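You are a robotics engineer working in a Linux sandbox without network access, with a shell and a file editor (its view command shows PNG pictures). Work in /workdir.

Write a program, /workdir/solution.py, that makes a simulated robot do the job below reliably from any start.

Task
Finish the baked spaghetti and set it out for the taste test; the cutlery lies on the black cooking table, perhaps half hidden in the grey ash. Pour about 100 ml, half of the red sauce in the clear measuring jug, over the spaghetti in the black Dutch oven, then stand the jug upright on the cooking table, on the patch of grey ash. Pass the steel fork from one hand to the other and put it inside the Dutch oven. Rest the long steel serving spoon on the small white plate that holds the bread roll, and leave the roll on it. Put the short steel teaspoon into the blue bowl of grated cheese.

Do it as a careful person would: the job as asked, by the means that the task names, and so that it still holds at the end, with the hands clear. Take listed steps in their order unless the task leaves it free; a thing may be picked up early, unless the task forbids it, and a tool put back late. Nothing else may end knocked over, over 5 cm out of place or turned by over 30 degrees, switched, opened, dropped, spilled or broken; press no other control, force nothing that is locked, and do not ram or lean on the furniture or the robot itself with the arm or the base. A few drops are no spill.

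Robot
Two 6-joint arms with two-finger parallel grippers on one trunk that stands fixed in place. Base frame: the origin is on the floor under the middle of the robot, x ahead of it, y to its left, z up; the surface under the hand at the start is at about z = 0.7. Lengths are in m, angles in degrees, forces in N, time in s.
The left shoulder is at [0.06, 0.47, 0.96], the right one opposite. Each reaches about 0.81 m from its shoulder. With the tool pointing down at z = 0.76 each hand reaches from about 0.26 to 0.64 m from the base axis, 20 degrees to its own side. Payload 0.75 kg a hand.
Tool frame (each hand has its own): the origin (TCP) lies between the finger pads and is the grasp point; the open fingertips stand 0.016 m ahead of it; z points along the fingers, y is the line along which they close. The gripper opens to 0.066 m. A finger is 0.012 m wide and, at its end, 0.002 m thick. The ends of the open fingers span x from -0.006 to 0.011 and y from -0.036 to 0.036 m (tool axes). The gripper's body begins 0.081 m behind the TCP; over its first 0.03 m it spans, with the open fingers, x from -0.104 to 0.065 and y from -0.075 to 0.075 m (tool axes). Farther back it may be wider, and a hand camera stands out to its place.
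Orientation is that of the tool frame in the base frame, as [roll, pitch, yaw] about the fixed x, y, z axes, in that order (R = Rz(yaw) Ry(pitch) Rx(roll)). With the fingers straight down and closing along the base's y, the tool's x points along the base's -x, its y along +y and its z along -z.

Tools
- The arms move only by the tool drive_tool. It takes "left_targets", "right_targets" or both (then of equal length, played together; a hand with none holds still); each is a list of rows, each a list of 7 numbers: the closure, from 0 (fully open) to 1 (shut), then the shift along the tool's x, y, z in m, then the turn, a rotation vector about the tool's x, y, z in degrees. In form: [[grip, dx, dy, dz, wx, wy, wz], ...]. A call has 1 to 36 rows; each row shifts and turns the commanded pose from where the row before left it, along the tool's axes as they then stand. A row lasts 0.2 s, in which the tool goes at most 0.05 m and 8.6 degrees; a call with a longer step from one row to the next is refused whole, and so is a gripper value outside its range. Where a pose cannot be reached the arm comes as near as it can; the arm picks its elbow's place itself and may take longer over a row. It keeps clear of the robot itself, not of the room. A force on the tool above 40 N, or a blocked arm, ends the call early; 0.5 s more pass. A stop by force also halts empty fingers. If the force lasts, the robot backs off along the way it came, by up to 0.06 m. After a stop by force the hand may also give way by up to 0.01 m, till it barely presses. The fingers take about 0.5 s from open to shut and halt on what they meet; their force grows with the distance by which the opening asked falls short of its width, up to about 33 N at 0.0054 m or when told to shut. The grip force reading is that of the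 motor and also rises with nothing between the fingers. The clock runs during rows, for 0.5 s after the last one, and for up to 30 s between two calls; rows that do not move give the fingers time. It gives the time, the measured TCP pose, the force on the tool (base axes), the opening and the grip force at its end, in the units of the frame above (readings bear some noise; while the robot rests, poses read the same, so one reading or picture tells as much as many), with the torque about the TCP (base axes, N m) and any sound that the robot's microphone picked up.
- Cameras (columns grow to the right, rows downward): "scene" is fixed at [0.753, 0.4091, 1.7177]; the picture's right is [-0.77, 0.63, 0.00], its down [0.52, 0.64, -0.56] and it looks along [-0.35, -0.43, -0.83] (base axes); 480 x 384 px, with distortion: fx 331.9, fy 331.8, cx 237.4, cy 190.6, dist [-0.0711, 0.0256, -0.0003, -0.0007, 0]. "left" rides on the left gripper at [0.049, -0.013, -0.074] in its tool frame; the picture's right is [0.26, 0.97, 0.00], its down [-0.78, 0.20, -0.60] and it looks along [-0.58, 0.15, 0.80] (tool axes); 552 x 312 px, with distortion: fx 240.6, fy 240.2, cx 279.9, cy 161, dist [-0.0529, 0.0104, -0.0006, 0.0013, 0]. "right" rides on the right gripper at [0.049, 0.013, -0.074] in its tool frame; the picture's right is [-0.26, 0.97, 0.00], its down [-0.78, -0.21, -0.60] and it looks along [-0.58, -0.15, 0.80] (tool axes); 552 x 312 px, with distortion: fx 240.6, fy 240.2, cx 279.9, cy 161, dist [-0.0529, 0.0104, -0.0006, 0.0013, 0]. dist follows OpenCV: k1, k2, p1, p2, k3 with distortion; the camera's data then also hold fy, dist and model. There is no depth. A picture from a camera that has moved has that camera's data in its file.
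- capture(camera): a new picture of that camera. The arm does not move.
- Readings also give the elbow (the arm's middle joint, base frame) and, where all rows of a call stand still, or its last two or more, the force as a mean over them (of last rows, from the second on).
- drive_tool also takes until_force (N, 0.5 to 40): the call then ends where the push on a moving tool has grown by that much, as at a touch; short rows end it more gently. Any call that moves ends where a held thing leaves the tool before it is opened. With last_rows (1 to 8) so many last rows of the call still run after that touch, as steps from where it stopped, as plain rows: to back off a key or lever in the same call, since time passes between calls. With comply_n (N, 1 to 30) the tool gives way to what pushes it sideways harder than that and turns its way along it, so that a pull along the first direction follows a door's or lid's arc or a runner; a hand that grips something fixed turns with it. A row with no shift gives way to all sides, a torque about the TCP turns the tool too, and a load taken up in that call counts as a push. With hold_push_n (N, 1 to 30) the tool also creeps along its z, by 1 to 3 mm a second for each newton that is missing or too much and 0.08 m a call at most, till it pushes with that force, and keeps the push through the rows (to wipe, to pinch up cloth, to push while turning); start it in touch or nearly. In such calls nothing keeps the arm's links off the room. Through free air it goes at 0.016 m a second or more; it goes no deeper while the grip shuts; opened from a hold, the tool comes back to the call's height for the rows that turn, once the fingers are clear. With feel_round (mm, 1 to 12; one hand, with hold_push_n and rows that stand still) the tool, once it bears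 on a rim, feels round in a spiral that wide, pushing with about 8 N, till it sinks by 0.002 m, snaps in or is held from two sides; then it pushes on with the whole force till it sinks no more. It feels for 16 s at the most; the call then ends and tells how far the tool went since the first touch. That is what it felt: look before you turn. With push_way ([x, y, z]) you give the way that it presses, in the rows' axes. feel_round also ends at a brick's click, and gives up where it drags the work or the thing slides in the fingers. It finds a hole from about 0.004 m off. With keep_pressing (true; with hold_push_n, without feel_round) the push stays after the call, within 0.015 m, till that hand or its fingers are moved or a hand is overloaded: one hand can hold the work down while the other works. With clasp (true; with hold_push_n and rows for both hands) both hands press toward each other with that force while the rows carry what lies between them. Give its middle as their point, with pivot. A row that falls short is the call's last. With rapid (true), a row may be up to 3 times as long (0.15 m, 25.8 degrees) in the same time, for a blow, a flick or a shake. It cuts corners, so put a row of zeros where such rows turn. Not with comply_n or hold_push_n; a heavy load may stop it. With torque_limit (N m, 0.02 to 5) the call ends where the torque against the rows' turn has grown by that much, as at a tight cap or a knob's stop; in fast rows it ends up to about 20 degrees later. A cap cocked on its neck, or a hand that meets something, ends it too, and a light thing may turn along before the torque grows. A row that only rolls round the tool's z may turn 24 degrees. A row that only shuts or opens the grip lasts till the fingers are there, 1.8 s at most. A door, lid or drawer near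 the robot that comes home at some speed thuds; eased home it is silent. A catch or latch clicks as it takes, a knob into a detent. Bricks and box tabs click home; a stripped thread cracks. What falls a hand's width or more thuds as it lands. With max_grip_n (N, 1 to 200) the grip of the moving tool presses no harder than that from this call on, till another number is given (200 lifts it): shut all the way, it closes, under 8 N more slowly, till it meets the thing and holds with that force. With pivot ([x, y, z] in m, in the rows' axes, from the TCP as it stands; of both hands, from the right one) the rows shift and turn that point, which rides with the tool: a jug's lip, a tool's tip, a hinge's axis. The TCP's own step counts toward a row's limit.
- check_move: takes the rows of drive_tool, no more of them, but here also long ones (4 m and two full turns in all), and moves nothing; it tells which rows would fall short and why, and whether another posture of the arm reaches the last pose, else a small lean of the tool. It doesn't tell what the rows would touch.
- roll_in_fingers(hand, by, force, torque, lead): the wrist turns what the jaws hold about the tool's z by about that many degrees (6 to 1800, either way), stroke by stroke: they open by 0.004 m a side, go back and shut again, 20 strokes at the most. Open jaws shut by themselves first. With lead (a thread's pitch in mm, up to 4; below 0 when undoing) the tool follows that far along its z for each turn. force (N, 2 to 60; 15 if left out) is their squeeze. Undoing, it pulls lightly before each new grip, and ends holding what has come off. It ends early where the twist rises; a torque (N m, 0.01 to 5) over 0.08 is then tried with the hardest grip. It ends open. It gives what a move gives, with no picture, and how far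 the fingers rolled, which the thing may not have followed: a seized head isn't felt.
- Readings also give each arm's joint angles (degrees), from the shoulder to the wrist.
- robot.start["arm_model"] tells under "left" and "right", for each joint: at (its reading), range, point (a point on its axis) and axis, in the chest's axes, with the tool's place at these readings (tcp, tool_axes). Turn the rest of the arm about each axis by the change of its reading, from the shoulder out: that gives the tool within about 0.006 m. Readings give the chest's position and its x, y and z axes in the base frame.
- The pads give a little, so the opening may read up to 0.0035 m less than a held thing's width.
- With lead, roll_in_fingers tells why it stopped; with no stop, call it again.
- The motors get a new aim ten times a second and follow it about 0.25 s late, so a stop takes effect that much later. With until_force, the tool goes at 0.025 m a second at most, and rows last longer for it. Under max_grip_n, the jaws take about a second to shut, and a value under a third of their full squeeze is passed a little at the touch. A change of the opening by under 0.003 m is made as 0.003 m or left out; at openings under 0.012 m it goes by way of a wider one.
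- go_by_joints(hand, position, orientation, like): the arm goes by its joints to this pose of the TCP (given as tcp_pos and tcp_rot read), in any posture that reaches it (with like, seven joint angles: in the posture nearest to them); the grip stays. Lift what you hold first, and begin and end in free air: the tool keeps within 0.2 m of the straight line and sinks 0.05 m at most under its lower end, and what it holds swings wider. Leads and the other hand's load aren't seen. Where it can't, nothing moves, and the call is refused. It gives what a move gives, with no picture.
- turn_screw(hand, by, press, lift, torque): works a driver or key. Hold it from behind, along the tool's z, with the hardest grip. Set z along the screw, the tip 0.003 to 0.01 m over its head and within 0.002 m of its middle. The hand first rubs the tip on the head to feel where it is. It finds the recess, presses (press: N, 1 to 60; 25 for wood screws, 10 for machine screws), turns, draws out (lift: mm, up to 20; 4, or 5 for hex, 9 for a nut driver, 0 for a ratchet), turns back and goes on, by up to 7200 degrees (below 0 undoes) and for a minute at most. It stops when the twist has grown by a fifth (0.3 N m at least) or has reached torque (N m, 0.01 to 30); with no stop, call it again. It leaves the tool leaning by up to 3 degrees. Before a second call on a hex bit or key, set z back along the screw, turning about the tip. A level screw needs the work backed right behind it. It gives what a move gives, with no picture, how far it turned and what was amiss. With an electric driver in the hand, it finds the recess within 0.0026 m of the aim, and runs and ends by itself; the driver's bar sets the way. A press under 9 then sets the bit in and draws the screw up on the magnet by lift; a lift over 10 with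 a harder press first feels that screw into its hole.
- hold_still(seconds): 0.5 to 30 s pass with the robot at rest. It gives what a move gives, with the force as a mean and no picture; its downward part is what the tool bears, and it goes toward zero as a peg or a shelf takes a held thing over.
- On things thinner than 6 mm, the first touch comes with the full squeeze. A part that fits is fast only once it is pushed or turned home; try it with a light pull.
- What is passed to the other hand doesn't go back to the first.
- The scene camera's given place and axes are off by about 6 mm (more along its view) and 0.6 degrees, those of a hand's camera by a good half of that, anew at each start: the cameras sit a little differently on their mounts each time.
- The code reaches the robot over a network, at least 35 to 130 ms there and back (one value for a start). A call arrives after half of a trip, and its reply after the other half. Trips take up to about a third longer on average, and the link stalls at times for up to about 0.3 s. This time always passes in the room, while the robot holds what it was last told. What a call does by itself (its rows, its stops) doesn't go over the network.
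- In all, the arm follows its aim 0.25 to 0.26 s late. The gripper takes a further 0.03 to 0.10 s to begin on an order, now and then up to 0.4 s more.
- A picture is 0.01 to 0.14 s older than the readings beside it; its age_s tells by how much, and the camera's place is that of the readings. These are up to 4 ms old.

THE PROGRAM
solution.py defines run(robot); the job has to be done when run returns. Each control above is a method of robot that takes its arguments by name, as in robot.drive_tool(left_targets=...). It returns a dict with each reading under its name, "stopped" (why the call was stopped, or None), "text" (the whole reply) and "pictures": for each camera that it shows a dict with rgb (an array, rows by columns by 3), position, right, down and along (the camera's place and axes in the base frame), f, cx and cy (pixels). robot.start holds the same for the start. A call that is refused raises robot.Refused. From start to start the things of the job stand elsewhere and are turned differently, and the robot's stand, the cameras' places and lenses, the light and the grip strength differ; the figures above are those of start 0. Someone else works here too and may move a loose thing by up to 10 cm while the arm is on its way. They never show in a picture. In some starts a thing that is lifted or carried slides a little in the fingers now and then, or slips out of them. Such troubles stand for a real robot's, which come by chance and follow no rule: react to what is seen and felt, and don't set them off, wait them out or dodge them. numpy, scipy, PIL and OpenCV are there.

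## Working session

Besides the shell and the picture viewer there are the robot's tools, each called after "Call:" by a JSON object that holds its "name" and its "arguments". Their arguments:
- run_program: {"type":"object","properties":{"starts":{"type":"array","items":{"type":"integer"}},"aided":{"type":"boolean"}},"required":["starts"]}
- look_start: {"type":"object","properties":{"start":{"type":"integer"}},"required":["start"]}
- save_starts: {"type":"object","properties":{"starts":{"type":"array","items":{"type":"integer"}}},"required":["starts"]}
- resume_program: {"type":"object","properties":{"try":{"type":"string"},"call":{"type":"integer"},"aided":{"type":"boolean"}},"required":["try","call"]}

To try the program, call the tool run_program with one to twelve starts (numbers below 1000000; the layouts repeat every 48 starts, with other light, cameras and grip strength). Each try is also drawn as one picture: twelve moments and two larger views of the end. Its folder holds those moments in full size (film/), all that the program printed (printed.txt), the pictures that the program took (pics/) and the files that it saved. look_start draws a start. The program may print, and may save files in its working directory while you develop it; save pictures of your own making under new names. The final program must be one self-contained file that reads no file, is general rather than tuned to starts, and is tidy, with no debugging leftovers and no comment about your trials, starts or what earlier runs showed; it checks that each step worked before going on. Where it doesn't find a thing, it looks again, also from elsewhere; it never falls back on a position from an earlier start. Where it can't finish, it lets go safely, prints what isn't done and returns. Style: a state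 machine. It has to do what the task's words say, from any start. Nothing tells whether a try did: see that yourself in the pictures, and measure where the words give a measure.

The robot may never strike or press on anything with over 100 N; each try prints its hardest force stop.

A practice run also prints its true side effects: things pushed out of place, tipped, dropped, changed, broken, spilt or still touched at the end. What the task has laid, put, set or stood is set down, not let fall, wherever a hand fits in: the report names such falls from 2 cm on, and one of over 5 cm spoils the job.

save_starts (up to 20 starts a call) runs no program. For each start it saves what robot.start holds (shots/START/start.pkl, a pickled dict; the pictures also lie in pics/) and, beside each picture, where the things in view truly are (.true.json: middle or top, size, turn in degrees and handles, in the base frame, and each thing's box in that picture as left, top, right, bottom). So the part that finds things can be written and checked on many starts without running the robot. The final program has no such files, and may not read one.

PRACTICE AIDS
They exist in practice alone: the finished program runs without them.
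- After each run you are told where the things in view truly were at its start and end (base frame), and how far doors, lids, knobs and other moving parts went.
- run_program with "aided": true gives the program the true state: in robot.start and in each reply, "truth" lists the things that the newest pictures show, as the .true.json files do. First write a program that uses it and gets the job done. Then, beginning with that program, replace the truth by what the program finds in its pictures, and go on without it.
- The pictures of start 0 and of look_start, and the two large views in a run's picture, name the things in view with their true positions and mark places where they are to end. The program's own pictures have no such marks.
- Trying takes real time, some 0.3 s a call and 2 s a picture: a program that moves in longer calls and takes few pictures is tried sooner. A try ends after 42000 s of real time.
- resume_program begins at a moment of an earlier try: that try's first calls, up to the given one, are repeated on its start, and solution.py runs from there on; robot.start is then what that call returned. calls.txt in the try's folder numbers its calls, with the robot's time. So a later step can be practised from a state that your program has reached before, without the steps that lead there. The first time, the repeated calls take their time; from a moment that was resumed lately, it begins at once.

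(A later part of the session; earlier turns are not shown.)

```bash
cd /workdir && cat src/c_arm.py src/d_things.py
```

```text
# ------------------------------------------------------------------ arms

class Setback(Exception):
    """A step did not go as planned. `thing` is a thing that is no longer where it was taken to be."""

    def __init__(self, message, thing=None):
        super().__init__(message)
        self.thing = thing


class Blocked(Setback):
    """An arm has met something unforeseen."""


FULL_OPENING, EMPTY_OPENING = 0.066, 0.0004
TIP, CAMERA = 0.016, (0.047, 0.0, -0.096)
# Cross sections of a finger: tool z, least and greatest tool x, inner and outer face beyond half the opening.
FINGER = np.array([[TIP, -0.002, 0.007, 0.0, 0.004], [-0.030, -0.0183, 0.018, 0.0043, 0.024],
                   [-0.050, -0.025, 0.026, 0.006, 0.038], [-0.081, -0.020, 0.024, 0.006, 0.036]])
PAD = 0.0025
# The gripper's body, cameras and wrist as balls: tool x, y, z and radius.
PALM = np.array([[x, y, -0.099, 0.019] for x in (-0.01, 0.01) for y in np.linspace(-0.058, 0.058, 7)]
                + [[-0.080, 0, -0.108, 0.031], [-0.045, 0, -0.110, 0.022]]
                + [[CAMERA[0], y, CAMERA[2], 0.019] for y in (-0.012, 0.012)] + [[0, 0, z, 0.038] for z in (-0.135, -0.165, -0.195)])


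def finger_section(z):
    return [np.interp(-z, -FINGER[:, 0], FINGER[:, k]) for k in range(1, 5)]


def hand_balls(opening):
    balls = []
    for z in (0.013, 0.007, 0.0, -0.008, -0.018, -0.030, -0.045, -0.062):
        low, high, inner, outer = finger_section(z)
        radius = max((outer - inner) / 2, 0.003)
        balls += [[x, side * (opening + inner + outer) / 2, z, radius]
                  for x in (low + radius * 0.8, high - radius * 0.8) for side in (-1, 1)]
    return np.vstack([balls, PALM])


class Arm:
    """One arm. Poses given to it are true poses of the TCP; it converts them to its own readings."""

    ELBOW = np.array([0.06, 0.0, 0.3])
    FOREARM, HAND = 0.3, 0.1997
    LOWEST = np.array([-170, -95, 30, -160, 14, -169.0])
    HIGHEST = np.array([170, 67, 168, 160, 118, 169.0])
    SAG = np.array([0, 0.9, 0.25, 0, 0, 0])
    FRICTION = np.array([0.18, 0.8, 0.45, 0.25, 0.25, 0.25])

    def __init__(self, robot, name):
        self.robot, self.name = robot, name
        start = robot.start
        self.shoulder = np.array(start["arm_model"][name]["point"][1]) + start["chest position"]
        self.note(start)
        self.command = self.read.copy()
        self.asked_opening = FULL_OPENING
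        self.lag = np.c_[self.SAG, self.FRICTION]
        self.lag_spread = np.eye(2) * (0.3 * self.FRICTION[:, None, None]) ** 2
        self.error_weights = np.zeros(self.error_basis(self.read).shape[-1])
        self.held = self.grips = None
        self.masks, self.mask_margin = {}, 21
        self.camera = View(start["pictures"][name])
        self.mount = inverse(self.read) @ self.camera.pose

    def note(self, reply):
        R = Rotation.from_euler("xyz", reply[self.name + "_tcp_rot"], degrees=True).as_matrix()
        self.read = make_pose(R, reply[self.name + "_tcp_pos"])
        self.opening = reply[self.name + "_gripper_width"]
        self.reply = reply

    # kinematics

    def frames(self, q):
        """The frames of the six joints and of the TCP."""
        q = np.moveaxis(np.asarray(q), -1, 0)
        waist = shift(self.shoulder) @ turn("z", q[0])
        upper = waist @ turn("y", q[1])
        fore = upper @ shift(self.ELBOW) @ turn("y", q[2])
        roll = fore @ shift(0, 0, self.FOREARM) @ turn("z", q[3])
        wrist = roll @ turn("y", q[4])
        hand = wrist @ turn("z", q[5])
        return waist, upper, fore, roll, wrist, hand, hand @ shift(0, 0, self.HAND)

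    def forward(self, q):
        return self.frames(q)[-1]

    def joints(self, T):
        """Joint angles with the elbow up and the wrist bent down; the arm is stretched where T is too far."""
        wrist = T[..., :3, 3] - self.HAND * T[..., :3, 2] - self.shoulder
        upper, offset = np.linalg.norm(self.ELBOW), np.degrees(np.arctan2(self.ELBOW[0], self.ELBOW[2]))
        span = np.linalg.norm(wrist, axis=-1)

        def arccos(x):
            return np.degrees(np.arccos(np.clip(x, -1, 1)))

        waist = bearing(wrist)
        elbow = arccos((span ** 2 - upper ** 2 - self.FOREARM ** 2) / (2 * upper * self.FOREARM)) + offset
        lift = arccos(wrist[..., 2] / span) - arccos((span ** 2 + upper ** 2 - self.FOREARM ** 2) / (2 * upper * span)) - offset
        M = turn("y", -lift - elbow) @ turn("z", -waist) @ T
        twist = np.degrees(np.arctan2(M[..., 2, 1], -M[..., 2, 0]))
        return np.stack([waist, lift, elbow, bearing(M[..., :3, 2]), arccos(M[..., 2, 2]), twist], -1)

    def leeway(self, q):
        """Degrees left to the nearest joint limit."""
        return np.minimum(q - self.LOWEST, self.HIGHEST - q).min(-1)

    def reach(self, T):
        """The leeway of the joints at true poses."""
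        leeway = self.leeway(self.joints(T))
        close = np.abs(leeway) < 20
        leeway[close] = self.leeway(self.joints(self.as_read(T[close])))
        return leeway

    def error_basis(self, T):
        """The ways in which the true pose may differ from a read one, each scaled to its usual size:
        joint offsets, sag of the joints, a misplaced base and a misplaced camera."""
        frames = self.frames(self.joints(T))
        tcp = T[..., :3, 3]
        columns = []

        def swing(axis, pivot, degrees):
            axis = np.broadcast_to(axis, tcp.shape) * np.radians(degrees)
            columns.append(np.concatenate([np.cross(axis, tcp - pivot), axis], -1))

        def slide(axis, metres):
            columns.append(np.concatenate([np.broadcast_to(axis, tcp.shape) * metres, 0 * tcp], -1))

        weight_at = tcp - 0.1 * T[..., :3, 2]
        for frame, along, offset, sag in zip(frames, (2, 1, 1, 2, 1, 2), (1.5, 1.5, 1.5, 3, 2, 2.5), (0, 1, 2, 8, 8, 0)):
            axis, pivot = frame[..., :3, along], frame[..., :3, 3]
            swing(axis, pivot, offset)
            if sag:
                swing(axis, pivot, sag * (np.cross(weight_at - pivot, -UP) * axis).sum(-1, keepdims=True))
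        for k in range(3):
            slide(np.eye(3)[k], 0.007)
            swing(np.eye(3)[k], self.shoulder, 1.2)
            slide(T[..., :3, k], 0.004)
            swing(T[..., :3, k], tcp, 1.0)
        return np.stack(columns, -1)

    def as_true(self, T):
        return nudged(T, self.error_basis(T) @ self.error_weights)

    def as_read(self, T):
        read = T
        for _ in range(2):
            read = nudged(T, -self.error_basis(read) @ self.error_weights)
        return read

    @property
    def pose(self):
        return self.as_true(self.read)

    @property
    def load(self):
        """Points on the held thing, in the tool frame."""
        return carry(inverse(self.held.grip), self.held.shape.rough) if self.held else None

    def balls(self, T, opening=None, load=None):
        """Centres and radii of balls that cover the arm, the hand and a load (points in the tool frame)."""
        hand = hand_balls(max(self.opening, self.asked_opening) if opening is None else opening)
        if load is not None:
            hand = np.vstack([hand, np.c_[load, np.full(len(load), 0.002)]])
        frames = self.frames(self.joints(T))
        elbow, wrist = frames[2][..., None, :3, 3], frames[3][..., None, :3, 3]
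        forearm = elbow + np.linspace(0, 0.87, 8)[:, None] * (wrist - elbow)
        return np.concatenate([carry(T, hand[:, :3]), forearm], -2), np.r_[hand[:, 3], [0.034] * 8]

    def open_view(self, opening):
        """Where the hand's camera sees past the fingers (1) and where not (0)."""
        key = round(opening / 0.002)
        if key not in self.masks:
            mask = np.ones(self.camera.rgb.shape[:2], np.uint8)
            for side in (-1, 1):
                slices = []
                for z in np.linspace(TIP, -0.064, 17):
                    low, high, inner, outer = finger_section(z)
                    corners = [[x, side * (opening / 2 + y), z] for x in (low, high) for y in (inner, outer)]
                    slices.append(self.camera.to_pixels(carry(inverse(self.mount), corners)))
                for pair in zip(slices, slices[1:]):
                    cv2.fillConvexPoly(mask, cv2.convexHull(np.vstack(pair).astype(np.int32)), 0)
            self.masks[key] = cv2.erode(mask, np.ones((self.mask_margin,) * 2)).astype(np.float32)
        return self.masks[key]

    def remount(self, offset):
        """Corrects the camera's place, given by how much the fingers seem to be off theirs."""
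        self.mount = shift(-offset) @ self.mount
        self.masks, self.mask_margin = {}, 7

    # motion

    def take_command(self):
        """Makes the pose at which the arm stands its commanded pose."""
        pose = self.forward(self.joints(self.read) - self.lag[:, 0])
        angles = Rotation.from_matrix(pose[:3, :3]).as_euler("xyz", degrees=True)
        try:
            self.note(self.robot.go_by_joints(hand=self.name, position=pose[:3, 3].tolist(), orientation=angles.tolist(),
                                              like=self.reply[self.name + "_joint angles"]))
            self.command = pose
        except self.robot.Refused:
            self.command = self.read.copy()

    def send(self, commands):
        """Drives through commanded poses, one to a row."""
        for first in range(0, len(commands), 36):
            poses = np.concatenate([[self.command], commands[first:first + 36]])
            steps = inverse(poses[:-1]) @ poses[1:]
            turns = Rotation.from_matrix(steps[:, :3, :3]).as_rotvec(degrees=True)
            rows = np.c_[np.full(len(steps), 1 - self.asked_opening / FULL_OPENING), steps[:, :3, 3], turns]
            reply = self.robot.drive_tool(**{self.name + "_targets": rows.tolist()})
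            self.note(reply)
            self.command = poses[-1]
            stopped, short = reply["stopped"], "out of reach" in reply["text"]
            if stopped or short:
                self.take_command()
            self.check_hold()
            if stopped:
                raise Blocked(f"the {self.name} arm was {stopped}")
            if short:
                raise Setback(f"the {self.name} arm fell short")

    def follow(self, path, pace=1.0, free=True):
        """Moves along true poses at a share of full pace, with a lead against the joints' sag and friction.
        Free moves, which touch nothing, serve to learn both."""
        now = self.joints(self.read)
        q = self.joints(self.as_read(path))
        if self.leeway(q[1:]).min() < min(self.leeway(now), 0) - 4:
            raise Setback(f"the {self.name} arm cannot reach there")
        q += np.linspace(1, 0, len(q))[:, None] ** 4 * wrap(now - q[0])
        poses = self.forward(q)
        distance, angle = apart(poses[:-1], poses[1:])
        effort = np.maximum(np.maximum(distance / 0.04, angle / 7.2), np.abs(np.diff(q, axis=0)).max(1) / 11.0)
        effort = np.r_[0, np.cumsum(effort / pace + 1e-9)]
        count = int(np.ceil(effort[-1])) + 2
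        speed = np.minimum(np.minimum(np.arange(count) + 1, count - np.arange(count)), 3)
        times = np.cumsum(speed) / speed.sum() * effort[-1]
        q = np.stack([np.interp(times, effort, q[:, k]) for k in range(6)], -1)

        sag, friction = self.lag.T
        lead = np.clip((self.joints(self.command) - now + sag) / friction, -1, 1)
        commands, last = [self.command], now
        for row in q:
            lead, last = np.clip(lead + (row - last) / 0.06, -1, 1), row
            aim = self.forward(row - sag + lead * friction)
            distance, angle = apart(commands[-1], aim)
            parts = int(max(distance / 0.046, angle / 8.0)) + 1
            commands += list(nudged(commands[-1], np.outer(np.arange(1, parts + 1) / parts, difference(commands[-1], aim))))
        self.send(np.array(commands[1:]))
        if free:
            self.learn_lag(self.joints(self.read) - q[-1], lead, np.abs(q[-1] - now)[1:].max())

    def learn_lag(self, miss, lead, travel):
        """One step of a Kalman filter for each joint's sag and friction; both change with the posture."""
        drift = self.FRICTION * (0.08 + 0.008 * min(travel, 40))
        spread = self.lag_spread + np.eye(2) * drift[:, None, None] ** 2
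        effect = np.c_[np.ones(6), -lead]
        shared = (spread @ effect[..., None])[..., 0]
        noise = 0.08 ** 2 + ((1 - np.abs(lead)) * self.FRICTION) ** 2
        gain = shared / ((effect * shared).sum(1) + noise)[:, None]
        self.lag += gain * np.clip(miss, -1.5, 1.5)[:, None]
        self.lag[:, 1] = np.clip(self.lag[:, 1], 0.2 * self.FRICTION, 3 * self.FRICTION)
        self.lag_spread = spread - gain[:, :, None] * shared[:, None]

    def settle(self, goal, within):
        """Corrects the pose until the TCP is near the goal."""
        for _ in range(4):
            distance, angle = apart(self.pose, goal)
            if distance < within and angle < within * 700:
                break
            self.follow(line(self.pose, goal), 0.3)

    def set_opening(self, opening):
        self.asked_opening = opening
        self.send(self.command[None])

    def wait(self, seconds):
        self.note(self.robot.hold_still(seconds=seconds))

    def check_hold(self):
        """Checks by the fingers' opening that what the hand holds is still between them."""
        thing = self.held
        if thing and self.opening < EMPTY_OPENING:
            thing.pose = self.pose @ inverse(thing.grip)
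            self.held = thing.grip = None
            raise Setback(f"the {thing.name} has slipped out of the {self.name} hand", thing)


# ------------------------------------------------------------------ things

PORTION = 100.0
JUG_FOOT, SAUCE_BOTTOM, SAUCE_FLARE = 0.049, 0.0048, 0.052


def sauce_radius(z):
    return JUG_FOOT + SAUCE_FLARE * z


def resampled(curve, step):
    """Evenly spaced points along a polyline, and its directions there."""
    curve = np.asarray(curve, float)
    along = np.r_[0, np.cumsum(np.linalg.norm(np.diff(curve, axis=0), axis=1))]
    marks = np.linspace(0, along[-1], max(int(along[-1] / step), 1) + 1)
    ends = np.stack([np.interp(marks, along, part) for part in curve.T], -1)
    return (ends[1:] + ends[:-1]) / 2, unit(np.diff(ends, axis=0))


def ring(radius, z, count=72):
    return heading(np.linspace(0, 360, count + 1)) * np.reshape(radius, (-1, 1)) + UP * z


def turned_surface(profile, step=0.007):
    """Points on the surface that a profile of (radius, height) sweeps round the z axis."""
    samples = np.vstack([profile[:1], resampled(profile, step)[0], profile[-1:]])
    return np.vstack([ring(r, z, int(2 * np.pi * r / step) + 1) for r, z in samples])


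def thinned(points, spacing):
    """Some of the points, the outermost first, such that none is farther than `spacing` from them."""
    kept, gaps = [], np.linalg.norm(points - points.mean(0), axis=1) + 1
    while gaps.max() > spacing:
        kept.append(points[gaps.argmax()])
        gaps = np.minimum(gaps, np.linalg.norm(points - kept[-1], axis=1))
    return np.array(kept)


class Shape:
    """A thing's form in its own frame, whose origin is on the table under it.

    `curves` show as edges in pictures, `patches` are points of known colour and `surface` serves to
    keep clear of the thing. `usual` is the evidence that pictures give of it. A round thing has a `radius`;
    one whose turn can be seen has a `lever`.
    """

    def __init__(self, curves, surface, usual, patches=(), radius=0.0, lever=0.0, step=0.006):
        parts = [resampled(curve, step) for curve in curves]
        self.outline, self.tangents = (np.vstack(part) for part in zip(*parts))
        self.surface, self.usual, self.patches, self.radius, self.lever = surface, usual, patches, radius, lever
        self.rough = thinned(surface, 3 * step)
        self.height = surface[:, 2].max()


class Cutlery(Shape):
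    """A piece of cutlery, from its stations (x towards the head, half width, height of its edge)."""

    def __init__(self, stations, usual, extra=()):
        self.stations = np.array(stations)
        sides = [self.stations * [1, side, 1] for side in (1, -1)]
        edge = np.vstack([resampled(self.stations, 0.005)[0], self.stations[[0, -1]]])
        surface = np.vstack([edge * [1, share, 1] for share in (-1, 0, 1)])
        super().__init__(sides + list(extra), surface, usual, lever=self.stations[-1, 0], step=0.004)

    def at(self, x):
        """The point of the middle line at x."""
        return np.stack([x, np.zeros_like(x), np.interp(x, self.stations[:, 0], self.stations[:, 2])], -1)


def spoon_bowl(first, last, half_width, low, high):
    a = np.radians(np.linspace(12, 180, 12))
    share = (1 - np.cos(a)) / 2
    return np.c_[first + (last - first) * share, half_width * np.sin(a) * (1 + 0.1 * np.cos(a)), low + (high - low) * share].tolist()


def jug_shape(volume):
    """The jug with so many ml of sauce, its handle along x."""
    level = SAUCE_BOTTOM + volume * 1e-6 / (np.pi * sauce_radius(0.015) ** 2)
    rim = ring(0.0595 + 0.012 * np.exp(-((np.linspace(0, 360, 145) - 180) / 17) ** 2), 0.145, 144)
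    bar = np.array([[0.060, 0, 0.134], [0.085, 0, 0.134], [0.096, 0, 0.128], [0.099, 0, 0.115], [0.099, 0, 0.040]])
    sides = [bar + [0, y, 0] for y in (-0.01, 0.01)]
    surface = np.vstack([turned_surface([(JUG_FOOT, 0), (0.060, 0.145)]), rim] + [resampled(side, 0.005)[0] for side in sides])
    patches = [("sauce", np.vstack([ring(0.02, level, 6), ring(0.04, level, 12)]), 1.0)]
    return Shape([rim, ring(sauce_radius(level), level)] + sides, surface, 0.63, patches, radius=0.06, lever=0.1, step=0.005)


def table_shape():
    """The left end of the table, from its near left corner."""
    def border(inset):
        return np.array([[inset, -0.42, 0], [inset, -inset, 0], [TABLE_DEPTH - 0.03, -inset, 0]])

    patches = [("slate", resampled(border(inset), 0.02)[0], weight) for inset, weight in ((0.018, 1.0), (-0.012, -1.0))]
    return Shape([border(0.0), border(0.005)], border(0.0), 0.85, patches, lever=0.4, step=0.015)


def finger_shape():
    """The edges of the open fingers that a hand's camera sees, in the tool frame."""
    edges = np.array([[[0.007, 0.004, TIP], [0.0153, 0.0164, -0.02]], [[0.007, 0, TIP], [-0.0021, 0, TIP]],
                      [[-0.0021, 0, TIP], [-0.0183, 0.0043, -0.03]]]) + [0, FULL_OPENING / 2, 0]
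    edges = np.vstack([edges, edges * [1, -1, 1]])
    return Shape(edges, edges.reshape(-1, 3), 0.8, step=0.0012)


SHAPES = {
    "fingers": finger_shape(),
    "table": table_shape(),
    "jug": jug_shape(2 * PORTION),
    "oven": Shape([ring(0.161, 0.153), ring(0.143, 0.09)],
                  turned_surface([(0.15, 0), (0.165, 0.11), (0.192, 0.135), (0.165, 0.155), (0.146, 0.155), (0.14, 0.115),
                                  (0.115, 0.115), (0.10, 0.088), (0.0, 0.098)], 0.009), 0.7,
                  [("pale", np.vstack([ring(0.06, 0.09, 8), ring(0.13, 0.09, 24)]), 2.0), ("pale", ring(0.153, 0.15, 24), -2.0)],
                  0.163, step=0.012),
    "plate": Shape([ring(0.080, 0.019)], turned_surface([(0.045, 0.009), (0.080, 0.019)], 0.005), 1.5,
                   [("bread", ring(0.015, 0.04, 8), 0.6), ("pale", ring(0.068, 0.017, 16), 1.0), ("pale", ring(0.092, 0.02, 16), -0.5)], 0.08),
    "roll": Shape([ring(0.044, 0.024)], turned_surface([(0.037, 0.012), (0.039, 0.022), (0.035, 0.034), (0.024, 0.046), (0.0, 0.053)], 0.005), 0.7,
                  [("bread", ring(0.034, 0.03, 16), 1.5), ("bread", ring(0.056, 0.035, 16), -1.5)], 0.045),
    "bowl": Shape([ring(0.0525, 0.055)], turned_surface([(0.035, 0.0), (0.046, 0.025), (0.0525, 0.056), (0.042, 0.033), (0.0, 0.033)], 0.005), 0.8,
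                  [("blue", ring(0.047, 0.05, 16), 1.0), ("cheese", ring(0.015, 0.025, 8), 0.7)], 0.0525),
    "serving spoon": Cutlery([[-0.134, 0.002, 0.002], [-0.128, 0.009, 0.002], [-0.08, 0.0078, 0.004], [-0.03, 0.006, 0.011],
                              [0.015, 0.0037, 0.017], [0.044, 0.004, 0.018]] + spoon_bowl(0.052, 0.134, 0.0288, 0.016, 0.018), 0.8),
    "fork": Cutlery([[-0.0975, 0.002, 0.002], [-0.093, 0.0052, 0.002], [-0.04, 0.0045, 0.0065], [0.002, 0.0027, 0.011],
                     [0.014, 0.003, 0.012], [0.035, 0.0104, 0.008], [0.048, 0.0125, 0.006], [0.07, 0.012, 0.009],
                     [0.0975, 0.0105, 0.019]], 0.7,
                    [[[0.05, y, 0.006], [0.07, y, 0.009], [0.0975, y, 0.019]] for y in (-0.0065, 0, 0.0065)]),
    "teaspoon": Cutlery([[-0.07, 0.001, 0.001], [-0.066, 0.0045, 0.001], [-0.045, 0.0038, 0.003], [0.005, 0.0019, 0.0105],
                         [0.021, 0.0022, 0.0125]] + spoon_bowl(0.026, 0.069, 0.0145, 0.011, 0.011), 0.6),
}
CUTLERY = ("fork", "serving spoon", "teaspoon")
FORK_HANDLE = Cutlery([[-0.0975, 0.002, 0.002], [-0.093, 0.0052, 0.002], [-0.045, 0.0046, 0.006]], 0.7)
FORK_TINES = Shape([[[0.05, side * y, 0.006], [0.066, side * y, 0.008], [0.08, side * y, 0.012]]
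                    for y in (0.0015, 0.005, 0.008, 0.012) for side in (-1, 1)], SHAPES["fork"].surface, 1.0, step=0.003)
FORK_ON_ITS_FACE = turn("x", 180) @ shift(0, 0, -0.0125)


class Thing:
    """A thing of the job. `pose` is None until it is found; while it is held, `grip` is the tool's pose in its frame.
    `misses` counts the grasps that failed in a row, and `absences` the searches."""

    def __init__(self, name):
        self.name, self.shape = name, SHAPES[name]
        self.pose = self.grip = self.last_seen = None
        self.strength, self.misses, self.absences = 1.0, 0, 0
        self.done = False

    @property
    def centre(self):
        return self.pose[:3, 3]

    @property
    def standing(self):
        """Whether it rests at a known place."""
        return self.pose is not None and self.grip is None

    @property
    def lost(self):
        return self.absences > 1

    def points(self):
        return carry(self.pose, self.shape.surface)

    def forget(self):
        self.last_seen, self.pose, self.done = self.centre, None, False

    @contextlib.contextmanager
    def supposed_at(self, pose):
        """Lets a plan take the thing to be somewhere else, or nowhere."""
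        real = self.pose
        self.pose = pose
        try:
            yield
        finally:
            self.pose = real


def lying(x, y, yaw):
    """Poses of things that stand or lie on the table."""
    return shift(x, y, TABLE_Z) @ turn("z", yaw)


class Grips:
    """Ways to take a thing: poses of the tool in its frame, their costs, the fingers' opening on the way in
    and on the way out, and the least and the greatest opening while they hold it."""

    def __init__(self, poses, costs, opening, release, widths):
        self.poses, self.costs = poses, costs + np.zeros(len(poses))
        self.opening, self.release, self.widths = opening, release, widths

    def priced(self, costs):
        """Those of the grips that have a finite cost."""
        return Grips(self.poses[np.isfinite(costs)], costs[np.isfinite(costs)], self.opening, self.release, self.widths)


def edge_grips(name, places, leans=(-35, -18, 0, 18, 35)):
    """From above on the edges of a handle, leaning along it, the fingertips clear of the table.
    The first of the places is the best; farther from its point of balance a piece may swing in the fingers."""
    x, lean, flip = combinations(places, leans, (0, 180))
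    spots, angle = SHAPES[name].at(x), np.radians(np.abs(lean))
    depth = np.minimum((spots[:, 2] - 0.002 - 0.005 * np.sin(angle)) / np.cos(angle), 0.009)
    poses = shift(spots) @ turn("y", 180 + lean) @ turn("z", flip) @ shift(-PAD, 0, depth - TIP)
    return Grips(poses, np.abs(x - places[0]) / 0.02 + (lean / 35) ** 2 + (0.009 - depth) / 0.004, 0.028, 0.018, (EMPTY_OPENING, 0.016))


def back_grips():
    """From the back on the edges of the fork's handle, to take it from the other hand."""
    x, lean, flip = combinations((-0.042, -0.052, -0.062), (-25, -6, 15), (0, 180))
    poses = shift(SHAPES["fork"].at(x)) @ turn("y", lean) @ turn("z", flip) @ shift(-PAD, 0, 0.012 - TIP)
    return Grips(poses, np.abs(x + 0.042) / 0.02 + ((lean + 6) / 25) ** 2, 0.044, 0.022, (0.003, 0.016))


def wall_grips():
    """On the jug's wall, away from the handle and the spout."""
    side, angle, flip = combinations((-1, 1), np.arange(35, 146, 15), (-90, 90))
    poses = turn("z", side * angle) @ shift(0.0585, 0, 0.145) @ turn("y", 5) @ turn("x", 180) @ turn("z", flip) @ shift(-PAD, 0, 0.022)
    return Grips(poses, 0.0, 0.036, 0.020, (0.001, 0.007))


# For pouring, one finger lies on the handle's bar and the other inside the wall, so that the jug cannot swing.
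POURING_GRIPS = Grips(shift(0.0775, 0, 0.108) @ turn("x", 180) @ turn("z", [-90, 90]) @ shift(-PAD, 0, 0),
                      [0.0, 1.0], FULL_OPENING, 0.064, (0.042, 0.054))
PASSING_GRIPS = back_grips()
GRIPS = {
    "jug": wall_grips(),
    "serving spoon": edge_grips("serving spoon", (0.026, 0.036, 0.012, 0.0)),
    "fork": edge_grips("fork", (0.004, -0.008, -0.02), (-18, 0, 18, 35)),
    "teaspoon": edge_grips("teaspoon", (0.006, -0.004, -0.014)),
}


def fork_in_oven():
    """Across the middle of the food: on its face, as the second hand holds it, or else on its back."""
    yaw, along = combinations(np.arange(0, 360, 20), (0.0, 0.012))
    places = turn("z", yaw) @ shift(along, 0, 0.098)
    return np.concatenate([places @ turn("y", 4) @ FORK_ON_ITS_FACE, places[along == 0]])


def spoon_on_plate():
    """On a chord of the plate, its narrow neck beside the roll; from there it is slid farther in."""
    yaw, side = combinations(np.arange(0, 360, 15), (-1, 1))
    return turn("z", yaw) @ shift(-0.020, side * 0.057, 0.014) @ turn("y", -3)


def teaspoon_in_bowl():
    """Head down on the cheese, its handle over the rim."""
    yaw, pitch = combinations(np.arange(0, 360, 15), (24, 30))
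    return turn("z", yaw) @ shift(0.006, 0, 0.031) @ turn("y", pitch) @ shift(-0.047, 0, 0)


# What each piece of cutlery goes to, and its possible poses in that thing's frame.
HOMES = {"fork": ("oven", fork_in_oven()), "serving spoon": ("plate", spoon_on_plate()), "teaspoon": ("bowl", teaspoon_in_bowl())}
```

```bash
cd /workdir && cat src/e_room.py src/ee_plans.py
```

```text
# ------------------------------------------------------------------ the room

class Room:
    """What is known of the surroundings, and the ways through them."""

    PLATFORM_EDGE, PLATFORM_TOP = 0.18, 0.835
    RAILING_TOP = 1.13
    # Things are sought in this order, since a small outline also fits a part of a larger one.
    NAMES = ("oven", "plate", "roll", "bowl", "jug", "serving spoon", "fork", "teaspoon")
    OVER_ALL, OVER_TABLE = 0.87, 0.725
    DIRECTIONS = unit([d for d in np.ndindex(3, 3, 3) if d != (1, 1, 1)] - np.ones(3))

    def __init__(self, arms):
        self.left, self.right = self.arms = arms
        self.things = {name: Thing(name) for name in self.NAMES}
        self.table = Thing("table")
        self.margin = 0.006

    @property
    def floor(self):
        """The height under which a hand does not go to look; it is over all things while a tall one is not found."""
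        return self.OVER_ALL if any(self.things[name].pose is None for name in ("oven", "jug")) else self.OVER_TABLE

    @property
    def wall(self):
        """Where the wind shield and the railing stand behind the table."""
        return self.table.centre[0] + TABLE_DEPTH if self.table.standing else 0.59

    def obstacles(self, ignore=(), arm=None):
        """A search tree of points on the things, and on an arm."""
        clouds = [thing.points() for thing in self.things.values() if thing.standing and thing not in ignore]
        if arm:
            centres, radii = arm.balls(arm.pose, load=arm.load)
            clouds.append((centres[:, None] + radii[:, None, None] * self.DIRECTIONS).reshape(-1, 3))
        return cKDTree(np.vstack(clouds + [[[9.0, 9.0, 9.0]]]), 32, compact_nodes=False, balanced_tree=False)

    def other(self, arm):
        return self.left if arm is self.right else self.right

    def gaps(self, tree, centres, radii, floor=0.0):
        """The free space round balls."""
        x, z = centres[..., 0], centres[..., 2]
        gap = np.minimum(tree.query(centres, distance_upper_bound=0.08)[0], 0.08)
        gap = np.minimum(gap, np.maximum(self.wall - x, z - self.RAILING_TOP))
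        gap = np.minimum(gap, np.hypot(np.maximum(x - self.PLATFORM_EDGE, 0), np.maximum(z - self.PLATFORM_TOP, 0)))
        return np.minimum(gap, z - floor) - radii

    def free_space(self, arm, poses, tree, opening=None, load=None, floor=0.0):
        """The least free space round an arm at each of the poses, that between its camera and its forearm included."""
        centres, radii = arm.balls(poses, opening, load)
        fold = np.linalg.norm(centres[:, -8:] - carry(poses, [CAMERA]), axis=-1).min(-1)
        return np.minimum(3 * (fold - 0.069), self.gaps(tree, centres, radii, floor).min(-1))

    def clearance(self, arm, poses, tree, opening=None, load=None, floor=0.0):
        """Like the free space, but also -1 where the arm cannot take the pose."""
        result = np.where(arm.reach(poses) > 0, 0.0, -1.0)
        result[result == 0] = self.free_space(arm, poses[result == 0], tree, opening, load, floor)
        return result

    def cramped(self, arm):
        """Whether a hand is close to the table, a thing or the other arm."""
        return self.free_space(arm, arm.pose[None], self.obstacles(arm=self.other(arm)), floor=TABLE_Z)[0] < 0.02

    def difficulty(self, arm, poses, opening, ignore, strictness=1.0):
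        """The cost of taking or leaving something at each of the poses; infinite where the hand does not fit in."""
        margin = self.margin * strictness
        ways = np.stack([poses, withdrawn(poses, 0.035), withdrawn(poses, 0.075), raised(poses, 0.07)])
        leeway, tree = arm.reach(ways).min(0), self.obstacles(ignore)
        gap = np.where(leeway > 330 * margin, 1.0, -1.0)
        for way in ways:
            gap[gap > margin] = np.minimum(gap[gap > margin], self.free_space(arm, way[gap > margin], tree, opening))
        return np.where(gap > margin, np.maximum(0.022 - gap, 0) / 0.006 + np.maximum(12 - leeway, 0) / 5, np.inf)

    def risk(self, arm, path, tree, least=-1.0):
        """The cost of a path: its length, and more where it comes near things or sweeps along low.
        It is infinite if the arm cannot follow the path or has less room than `least`."""
        gaps, leeway = self.free_space(arm, path, tree, load=arm.load, floor=TABLE_Z), arm.reach(path)
        if gaps.min() < least or leeway.min() < min(leeway[0], 0) - 1 or np.abs(np.diff(arm.joints(path), axis=0)).max() > 25:
            return np.inf
        centres = arm.balls(path, load=arm.load)[0]
        steps = np.diff(centres, axis=0)
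        sweep = (np.linalg.norm(steps[..., :2], axis=-1) * (centres[1:, :, 2] < self.OVER_ALL)).max(1)
        return np.linalg.norm(steps, axis=-1).max(1) @ (1 + (np.maximum(0.04 - gaps[1:], 0) / 0.005) ** 2) + 8 * sweep.sum()

    def way_up(self, arm, pose, height, tree):
        """The safest pose at a height to which the arm can rise straight from a pose."""
        rise = max(height - pose[2, 3], 0)
        aims = shift(np.vstack([np.zeros(3), 0.3 * rise * heading(np.arange(0, 360, 60))]) + rise * UP) @ pose
        return min(aims, key=lambda aim: self.risk(arm, line(pose, aim), tree)) if rise else pose

    def route(self, arm, goal):
        """The safest of several paths to a pose, or None if none is free."""
        start, tree = arm.pose, self.obstacles(arm=self.other(arm))
        first, last = self.free_space(arm, np.array([start, goal]), tree, load=arm.load, floor=TABLE_Z)
        least = min(first, max(last, 0), 0.017) - 0.012
        best, cost = None, np.inf
        for height in min(start[2, 3], goal[2, 3]) + np.array([0, 0.05, 0.10, 0.15, 0.21, 0.28]):
            A, B = (self.way_up(arm, pose, height, tree) for pose in (start, goal))
            paths = [np.concatenate([line(start, A), middle, line(B, goal)]) for middle in self.ways(arm, A, B)]
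            risks = [self.risk(arm, path, tree, least) for path in paths]
            if min(risks) < cost:
                best, cost = paths[np.argmin(risks)], min(risks)
            elif best is not None and height > self.OVER_ALL:
                break
        return best

    @staticmethod
    def ways(arm, A, B):
        """Ways from A to B. They keep an upright hand upright."""
        a, b = arm.joints(A), arm.joints(B)
        share = np.linspace(0, 1, int(np.abs(b - a).max() / 1.5) + 2)[:, None]
        for bulge in (0, 12, 25):
            yield arm.forward(a + share * (b - a) + np.sin(np.pi * share) * [0, -bulge, 0.6 * bulge, 0, 0.4 * bulge, 0])
        yield line(A, B)

    def outlooks(self, arm, points, distance, slants, earlier=()):
        """Poses from which the arm's camera sees most of the points, best first.
        Directions from which earlier views have seen a point count for less."""
        points = np.asarray(points)
        slant, side, aim, roll = combinations(slants, np.arange(0, 360, 30), (-6, -22), np.arange(0, 360, 20))
        cameras = (shift(points.mean(0)) @ turn("z", side) @ turn("y", 180 - slant) @ shift(0, 0, -distance)
                   @ turn("z", roll) @ turn("x", aim))
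        poses = cameras @ inverse(arm.mount)
        usable = self.clearance(arm, poses, self.obstacles(arm=self.other(arm)), load=arm.load, floor=self.floor) > 0.025
        usable &= arm.leeway(arm.joints(poses)) > 8
        poses, cameras = poses[usable], cameras[usable]
        if not len(poses):
            return poses
        eyes = cameras[:, None, :3, 3]
        gain = pick(arm.open_view(arm.opening), arm.camera.to_pixels(carry(inverse(cameras), points)))
        gain *= self.unhidden(eyes, points)
        for view in earlier:
            alike = np.exp(-(np.linalg.norm(unit(eyes - points) - unit(view.eye - points), axis=-1) / 0.5) ** 2)
            gain *= 1 - view.sample(view.open_view, points) * (0.3 + 0.6 * alike)
        travel = np.abs(arm.joints(poses) - arm.joints(arm.read)).max(1)
        return poses[np.argsort(-gain.sum(1) * (1 - travel / 1200))]

    def unhidden(self, eyes, points):
        """Whether the lines from the eyes to the points pass by the platform and the tall things."""
        rise = eyes - points
        spots = points + rise * ((self.PLATFORM_TOP - points[:, 2]) / rise[..., 2])[..., None]
        free = (spots[..., 0] > self.PLATFORM_EDGE) | (points[:, 2] > self.PLATFORM_TOP)
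        for thing in self.things.values():
            if not (thing.standing and thing.shape.radius):
                continue
            centre, top = thing.pose[:3, 3], thing.pose[2, 3] + thing.shape.height
            outside = np.linalg.norm((points - centre)[:, :2], axis=-1) > thing.shape.radius + 0.05 * (thing.name == "jug")
            for share in (0.5, 1.0):
                spots = points + rise * (share * np.maximum(top - points[:, 2], 0) / rise[..., 2])[..., None]
                free &= ~outside | (np.linalg.norm((spots - centre)[..., :2], axis=-1) > thing.shape.radius)
        return free




# ------------------------------------------------------------------ plans

Move = namedtuple("Move", "cost arm grip goal")


class Planner(Room):
    """Chooses where things are put, by which arm and with which grip."""

    HOVER = 0.008
    POURING_HEIGHT = 0.885
    SETTING_ASIDE = 3.0

    def __init__(self, arms):
        super().__init__(arms)
        self.fork_passed = False

    def loose_pieces(self):
        """The cutlery that still lies on the table."""
        return [thing for thing in map(self.things.get, CUTLERY) if thing.standing and not thing.done]

    def picking_costs(self, arm, thing, grips):
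        return grips.costs + self.difficulty(arm, thing.pose @ grips.poses, grips.opening, (thing,))

    def putting_costs(self, arm, poses, grips, ignore):
        """A thing that is in the hand already may sit a little otherwise than planned, so it is allowed less room."""
        return self.difficulty(arm, raised(poses, self.HOVER), grips.release, ignore, 0.4 if arm.held is ignore[0] else 1.0)

    def best_move(self, thing, arms, grips, goals, costs, ignore=()):
        """The cheapest way to bring a thing to one of the goals, or None. A thing that is nowhere is picked up at no cost."""
        best = Move(np.inf, None, None, None)
        for arm in arms:
            if thing.pose is None:
                poses, first = grips.poses, grips.costs
            elif arm.held is thing:
                poses, first = thing.grip[None], np.zeros(1)
            elif thing.standing and not arm.held:
                poses, first = grips.poses, self.picking_costs(arm, thing, grips)
            else:
                continue
            total = (first[:, None] + costs).ravel()
            order = cheapest(total, 30000)
            order = order[arm.leeway(arm.joints(goals[order % len(goals)] @ poses[order // len(goals)])) > -6]
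            for part in np.array_split(order, len(order) // 300 + 1):
                if not len(part) or total[part[0]] > best.cost - 0.3:
                    break
                grip, goal = poses[part // len(goals)], goals[part % len(goals)]
                full = total[part] + self.putting_costs(arm, goal @ grip, arm.grips if arm.held is thing else grips, (thing, *ignore))
                if full.min() < best.cost:
                    best = Move(full.min(), arm, grip[full.argmin()], goal[full.argmin()])
        return best if best.arm else None

    def room_costs(self, thing, poses, ignore=()):
        """The cost of leaving a thing in each of the poses, for its nearness to other things."""
        points = carry(poses, thing.shape.rough)
        gap = self.gaps(self.obstacles((thing, *ignore)), points, 0.0).min(-1)
        for other in self.things.values():
            if other.standing and other.shape.radius and other not in (thing, *ignore):
                gap = np.minimum(gap, np.linalg.norm((points - other.centre)[..., :2], axis=-1).min(-1) - other.shape.radius + 0.01)
        return np.where(gap > 0.011, np.maximum(0.03 - gap, 0) / 0.01, np.inf)

    def places(self, thing, spots, ignore=()):
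        """Poses in which a thing has room at the given spots of the table, their costs and their spots' numbers."""
        spot, yaw = combinations(np.arange(len(spots)), np.arange(0, 360, 30 if thing.shape.radius else 15))
        poses = lying(spots[spot, 0], spots[spot, 1], yaw)
        foot = carry(inverse(self.table.pose) @ poses, thing.shape.rough[thing.shape.rough[:, 2] < 0.025])
        inside = np.minimum(foot[..., 0], -foot[..., 1]).min(-1) > (0.015 if thing.shape.radius else 0.004)
        costs = self.room_costs(thing, poses[inside], ignore)
        return tuple(values[np.isfinite(costs)] for values in (poses[inside], costs, spot[inside]))

    # cutlery

    def homes(self, thing):
        """The poses in which a piece of cutlery may be left at its place, and their costs."""
        name, rests = HOMES[thing.name]
        holder, roll = self.things[name], self.things["roll"]
        poses = holder.pose @ rests
        costs = self.room_costs(thing, poses, (holder, roll))
        if name == "plate":
            costs += np.maximum(0.015 - cKDTree(roll.points()).query(carry(poses, thing.shape.surface))[0].min(-1), 0) / 0.004
        return poses[np.isfinite(costs)], costs[np.isfinite(costs)]

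    def endings(self, thing, arm, grips):
        """The costs of leaving a piece of cutlery by each grip (rows) in each of its poses at home (columns)."""
        goals, costs = self.homes(thing)
        return grips.costs[:, None] + costs + self.putting_costs(arm, goals @ grips.poses[:, None], grips, (thing,))

    def useful_grips(self, thing, arm, grips):
        """The grips by which an arm can bring a piece of cutlery home."""
        return grips.priced(self.endings(thing, arm, grips).min(1, initial=np.inf))

    def takers(self, thing):
        """The arms that may pick up a piece of cutlery, each with its grips."""
        if thing.name == "fork" and not self.fork_passed:
            return {self.left: GRIPS["fork"]}
        return {arm: self.useful_grips(thing, arm, GRIPS[thing.name]) for arm in self.layers(thing)}

    def layers(self, thing):
        """The arms that may bring a piece of cutlery home."""
        return [self.right] if thing.name == "fork" else self.arms

    def handover(self):
        """The move of the right hand that takes the fork from the left, or None. Its goal is the fork's pose then."""
        fork = self.left.held
        grips = self.useful_grips(fork, self.right, PASSING_GRIPS)
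        giving, taking = hand_balls(GRIPS["fork"].release), hand_balls(grips.opening)
        gaps = np.array([(cdist(carry(grip, taking[:, :3]), carry(fork.grip, giving[:, :3])) - taking[:, 3:] - giving[:, 3]).min()
                         for grip in grips.poses])
        grips = grips.priced(np.where(gaps > 0.008, grips.costs + np.maximum(0.025 - gaps, 0) / 0.004, np.inf))

        x, y, z, yaw, roll = combinations((0.32, 0.38, 0.44), (-0.06, 0.03, 0.12), np.arange(0.86, 1.08, 0.04),
                                          (-20, 0, 20, 160, 180, 200), (80, 95))
        poses = shift(x, y, z) @ turn("z", yaw) @ turn("x", -roll * np.sign(heading(yaw)[:, 0]))
        free = self.clearance(self.left, poses @ fork.grip, self.obstacles(), load=self.left.load) > 0.035
        poses, costs = poses[free], ((z - 0.86) / 0.06 + np.abs(y - 0.03) / 0.1 + np.abs(x - 0.38) / 0.1)[free]
        costs += self.difficulty(self.left, poses @ fork.grip, GRIPS["fork"].release, ())
        best, tree = None, self.obstacles()
        for grip, cost in zip(grips.poses, grips.costs):
            total = cost + costs + self.difficulty(self.right, poses @ grip, grips.opening, ())
            total[self.free_space(self.right, poses @ grip, tree, grips.opening) < 0.035] = np.inf
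            if total.min(initial=np.inf) < (best.cost if best else np.inf):
                best = Move(total.min(), self.right, grip, poses[total.argmin()])
        return best

    # the jug

    def pouring_poses(self, direction, tilts):
        """Poses of the jug that keep its lip over the middle of the oven, and all of it above the rim."""
        poses = turn("z", direction + 180) @ turn("y", -np.asarray(tilts, float)) @ shift(-Gauge.SPOUT)
        lowest = carry(poses, SHAPES["jug"].rough)[..., 2].min(-1)
        return shift(*self.things["oven"].centre[:2], self.POURING_HEIGHT - lowest) @ poses

    def pouring_direction(self, grip):
        """The cost and the bearing of the best direction to pour in with a grip."""
        arm, jug = self.right, self.things["jug"]
        tree, load = self.obstacles((jug,)), carry(inverse(grip), jug.shape.rough)
        best = (np.inf, None)
        for direction in range(0, 360, 10):
            path = self.pouring_poses(direction, np.arange(0, 93, 4)) @ grip
            q = arm.joints(arm.as_read(path))
            if arm.leeway(q).min() > 1 and np.abs(np.diff(q, axis=0)).max() < 18:
                gap = self.clearance(arm, path, tree, POURING_GRIPS.release, load).min()
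                cost = np.maximum(15 - arm.leeway(q).min(), 0) / 4 + np.maximum(0.03 - gap, 0) / 0.004 + np.abs(q[-1] - q[0]).sum() / 200
                best = min(best, (cost, direction)) if gap > 0.018 else best
        return best

    def pouring_grips(self):
        return POURING_GRIPS.priced(POURING_GRIPS.costs + [self.pouring_direction(grip)[0] for grip in POURING_GRIPS.poses])

    def hindered(self, thing, pose, arm, grip, jugs):
        """Whether the jug, standing in each of the poses `jugs`, would be in the way of a piece of cutlery
        or of the hand that grips it."""
        centres, radii = arm.balls(withdrawn(pose @ grip, np.array([0, 0.04, 0.075])), GRIPS[thing.name].opening)
        piece = carry(pose, thing.shape.rough)
        balls = np.vstack([centres.reshape(-1, 3), piece]) - TABLE_Z * UP
        radii = np.r_[np.tile(radii, 3), np.zeros(len(piece))] + 0.012
        low = balls[:, 2] - radii < SHAPES["jug"].height
        body = cdist(jugs[:, :2, 3], balls[low, :2]) < radii[low] + np.interp(balls[low, 2], (0, 0.11, 0.145), (0.049, 0.058, 0.072))
        handle = cdist(jugs[:, :2, 3] + 0.093 * jugs[:, :2, 0], balls[low, :2]) < radii[low] + 0.014
        return (body | handle).any(1)

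    def home_barred(self, thing, jugs):
        """Whether the jug, standing in each of the poses, would bar all ways of leaving a piece of cutlery at home."""
        barred, grips, (goals, _) = np.ones(len(jugs), bool), GRIPS[thing.name], self.homes(thing)
        for arm in self.arms:
            for k in cheapest(self.endings(thing, arm, grips).ravel(), 300):
                if barred.any():
                    barred[barred] = self.hindered(thing, goals[k % len(goals)], arm, grips.poses[k // len(goals)], jugs[barred])
        return barred

    def tolls(self, thing, takers, poses, jugs):
        """The cost of picking a piece of cutlery up from each of the poses (rows),
        with the jug standing in each of the poses `jugs` (columns)."""
        result = np.full((len(poses), len(jugs)), np.inf)
        for arm, grips in takers.items():
            for k in cheapest(grips.costs, 20):
                costs = grips.costs[k] + self.difficulty(arm, poses @ grips.poses[k], grips.opening, (thing, self.things["jug"]))
                for row, pose, cost in zip(result, poses, costs):
                    better = np.flatnonzero(row > cost + 1)
                    if len(better):
                        row[better[~self.hindered(thing, pose, arm, grips.poses[k], jugs[better])]] = cost
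        return result

    def moves_aside(self, thing):
        """Moves of a piece of cutlery to free places: the cheapest ones and a sample of the rest."""
        goals, costs = self.free_places(thing)
        order = np.argsort(costs)
        order = np.r_[order[:80], order[80::len(order) // 120 + 1]]
        grips, moves = GRIPS[thing.name], {}
        for arm in self.arms:
            picking = self.picking_costs(arm, thing, grips)
            for k in cheapest(picking, 0 if arm.held else 16):
                rows = [row for row in order if row not in moves or moves[row].cost > picking[k] + costs[row] + 1]
                totals = picking[k] + costs[rows] + self.putting_costs(arm, goals[rows] @ grips.poses[k], grips, (thing,))
                for row, total in zip(rows, totals):
                    if total < (moves[row].cost if row in moves else np.inf):
                        moves[row] = Move(total, arm, grips.poses[k], goals[row])
        return list(moves.values())

    def ash_plan(self, ash):
        """The poses on the ash in which the jug leaves all cutlery within reach, with their costs;
        and a piece of cutlery with its move, if one has to be set aside first."""
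        jug, pieces, (spots, spot_costs) = self.things["jug"], self.loose_pieces(), ash
        poses, costs, spot = self.places(jug, spots, pieces)
        with jug.supposed_at(None):
            takers = [self.takers(piece) for piece in pieces]
            barred = sum(self.home_barred(piece, poses) for piece in pieces if piece.name != "fork")
        costs = np.where(barred, np.inf, costs + spot_costs[spot])
        tolls = [self.tolls(piece, grips, piece.pose[None], poses) for piece, grips in zip(pieces, takers)]
        places = poses, costs + sum(toll[0] for toll in tolls)

        def best_stand():
            with jug.supposed_at(None):
                return self.best_move(jug, [self.left], GRIPS["jug"], poses, costs + sum(toll.min(0) for toll in tolls), pieces)

        best = best_stand()
        if best and best.cost < sum(toll.min() for toll in tolls) + costs.min() + self.SETTING_ASIDE + 1:
            return places, None
        asides = [self.moves_aside(piece) for piece in pieces]
        for k, moves in enumerate(asides):
            after = self.tolls(pieces[k], takers[k], np.array([move.goal for move in moves]).reshape(-1, 4, 4), poses)
            tolls[k] = np.vstack([tolls[k], after + np.array([move.cost + self.SETTING_ASIDE for move in moves])[:, None]])
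        best = best_stand()
        for piece, moves, toll in zip(pieces, asides, tolls) if best else ():
            choice = toll[:, np.argmin(sum(apart(poses, best.goal)))].argmin()
            if choice:
                return places, (piece, moves[choice - 1])
        return places, None

    # places in between

    def best_pick(self, thing, takers):
        """The cheapest way for one of the takers to pick a thing up, or None."""
        moves = [Move(cost, arm, grip, None) for arm, grips in takers.items()
                 for grip, cost in zip(grips.poses, self.picking_costs(arm, thing, grips))]
        return min((move for move in moves if np.isfinite(move.cost)), key=lambda move: move.cost, default=None)

    def free_places(self, thing):
        """Poses in which a thing can be put down for a while, and their costs."""
        corner, step = self.table.centre[:2], 0.04 if thing.name == "teaspoon" else 0.022
        spots = level_grid((corner[0] + 0.03, -0.16), corner + (TABLE_DEPTH - 0.03, -0.025), step, TABLE_Z).reshape(-1, 3)
        poses, costs, _ = self.places(thing, spots)
        distance, angle = apart(poses, thing.pose)
        if thing.grip is not None and thing.grip[2, 2] > 0:
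            poses = raised(poses, 0.008) @ FORK_ON_ITS_FACE
        return poses, costs + distance / 0.2 + angle / 180

    def stopovers(self, thing, takers):
        """Free places from which one of the takers can pick a thing up, and their costs.
        The jug should keep no hand from the cutlery there."""
        poses, costs = self.free_places(thing)
        for piece in self.loose_pieces() if thing.name == "jug" else ():
            toll = self.tolls(piece, dict.fromkeys(self.arms, GRIPS[piece.name]), piece.pose[None], poses)[0]
            costs += 8.0 * np.isinf(toll)
        picking = np.full(len(poses), np.inf)
        for arm, grips in takers.items():
            for k in np.argsort(grips.costs, kind="stable")[::len(grips.costs) // 12 + 1]:
                open_to = picking > grips.costs[k] + 0.5
                cost = grips.costs[k] + self.difficulty(arm, poses[open_to] @ grips.poses[k], grips.opening, (thing,))
                picking[open_to] = np.minimum(picking[open_to], cost)
        return poses, costs + picking
```

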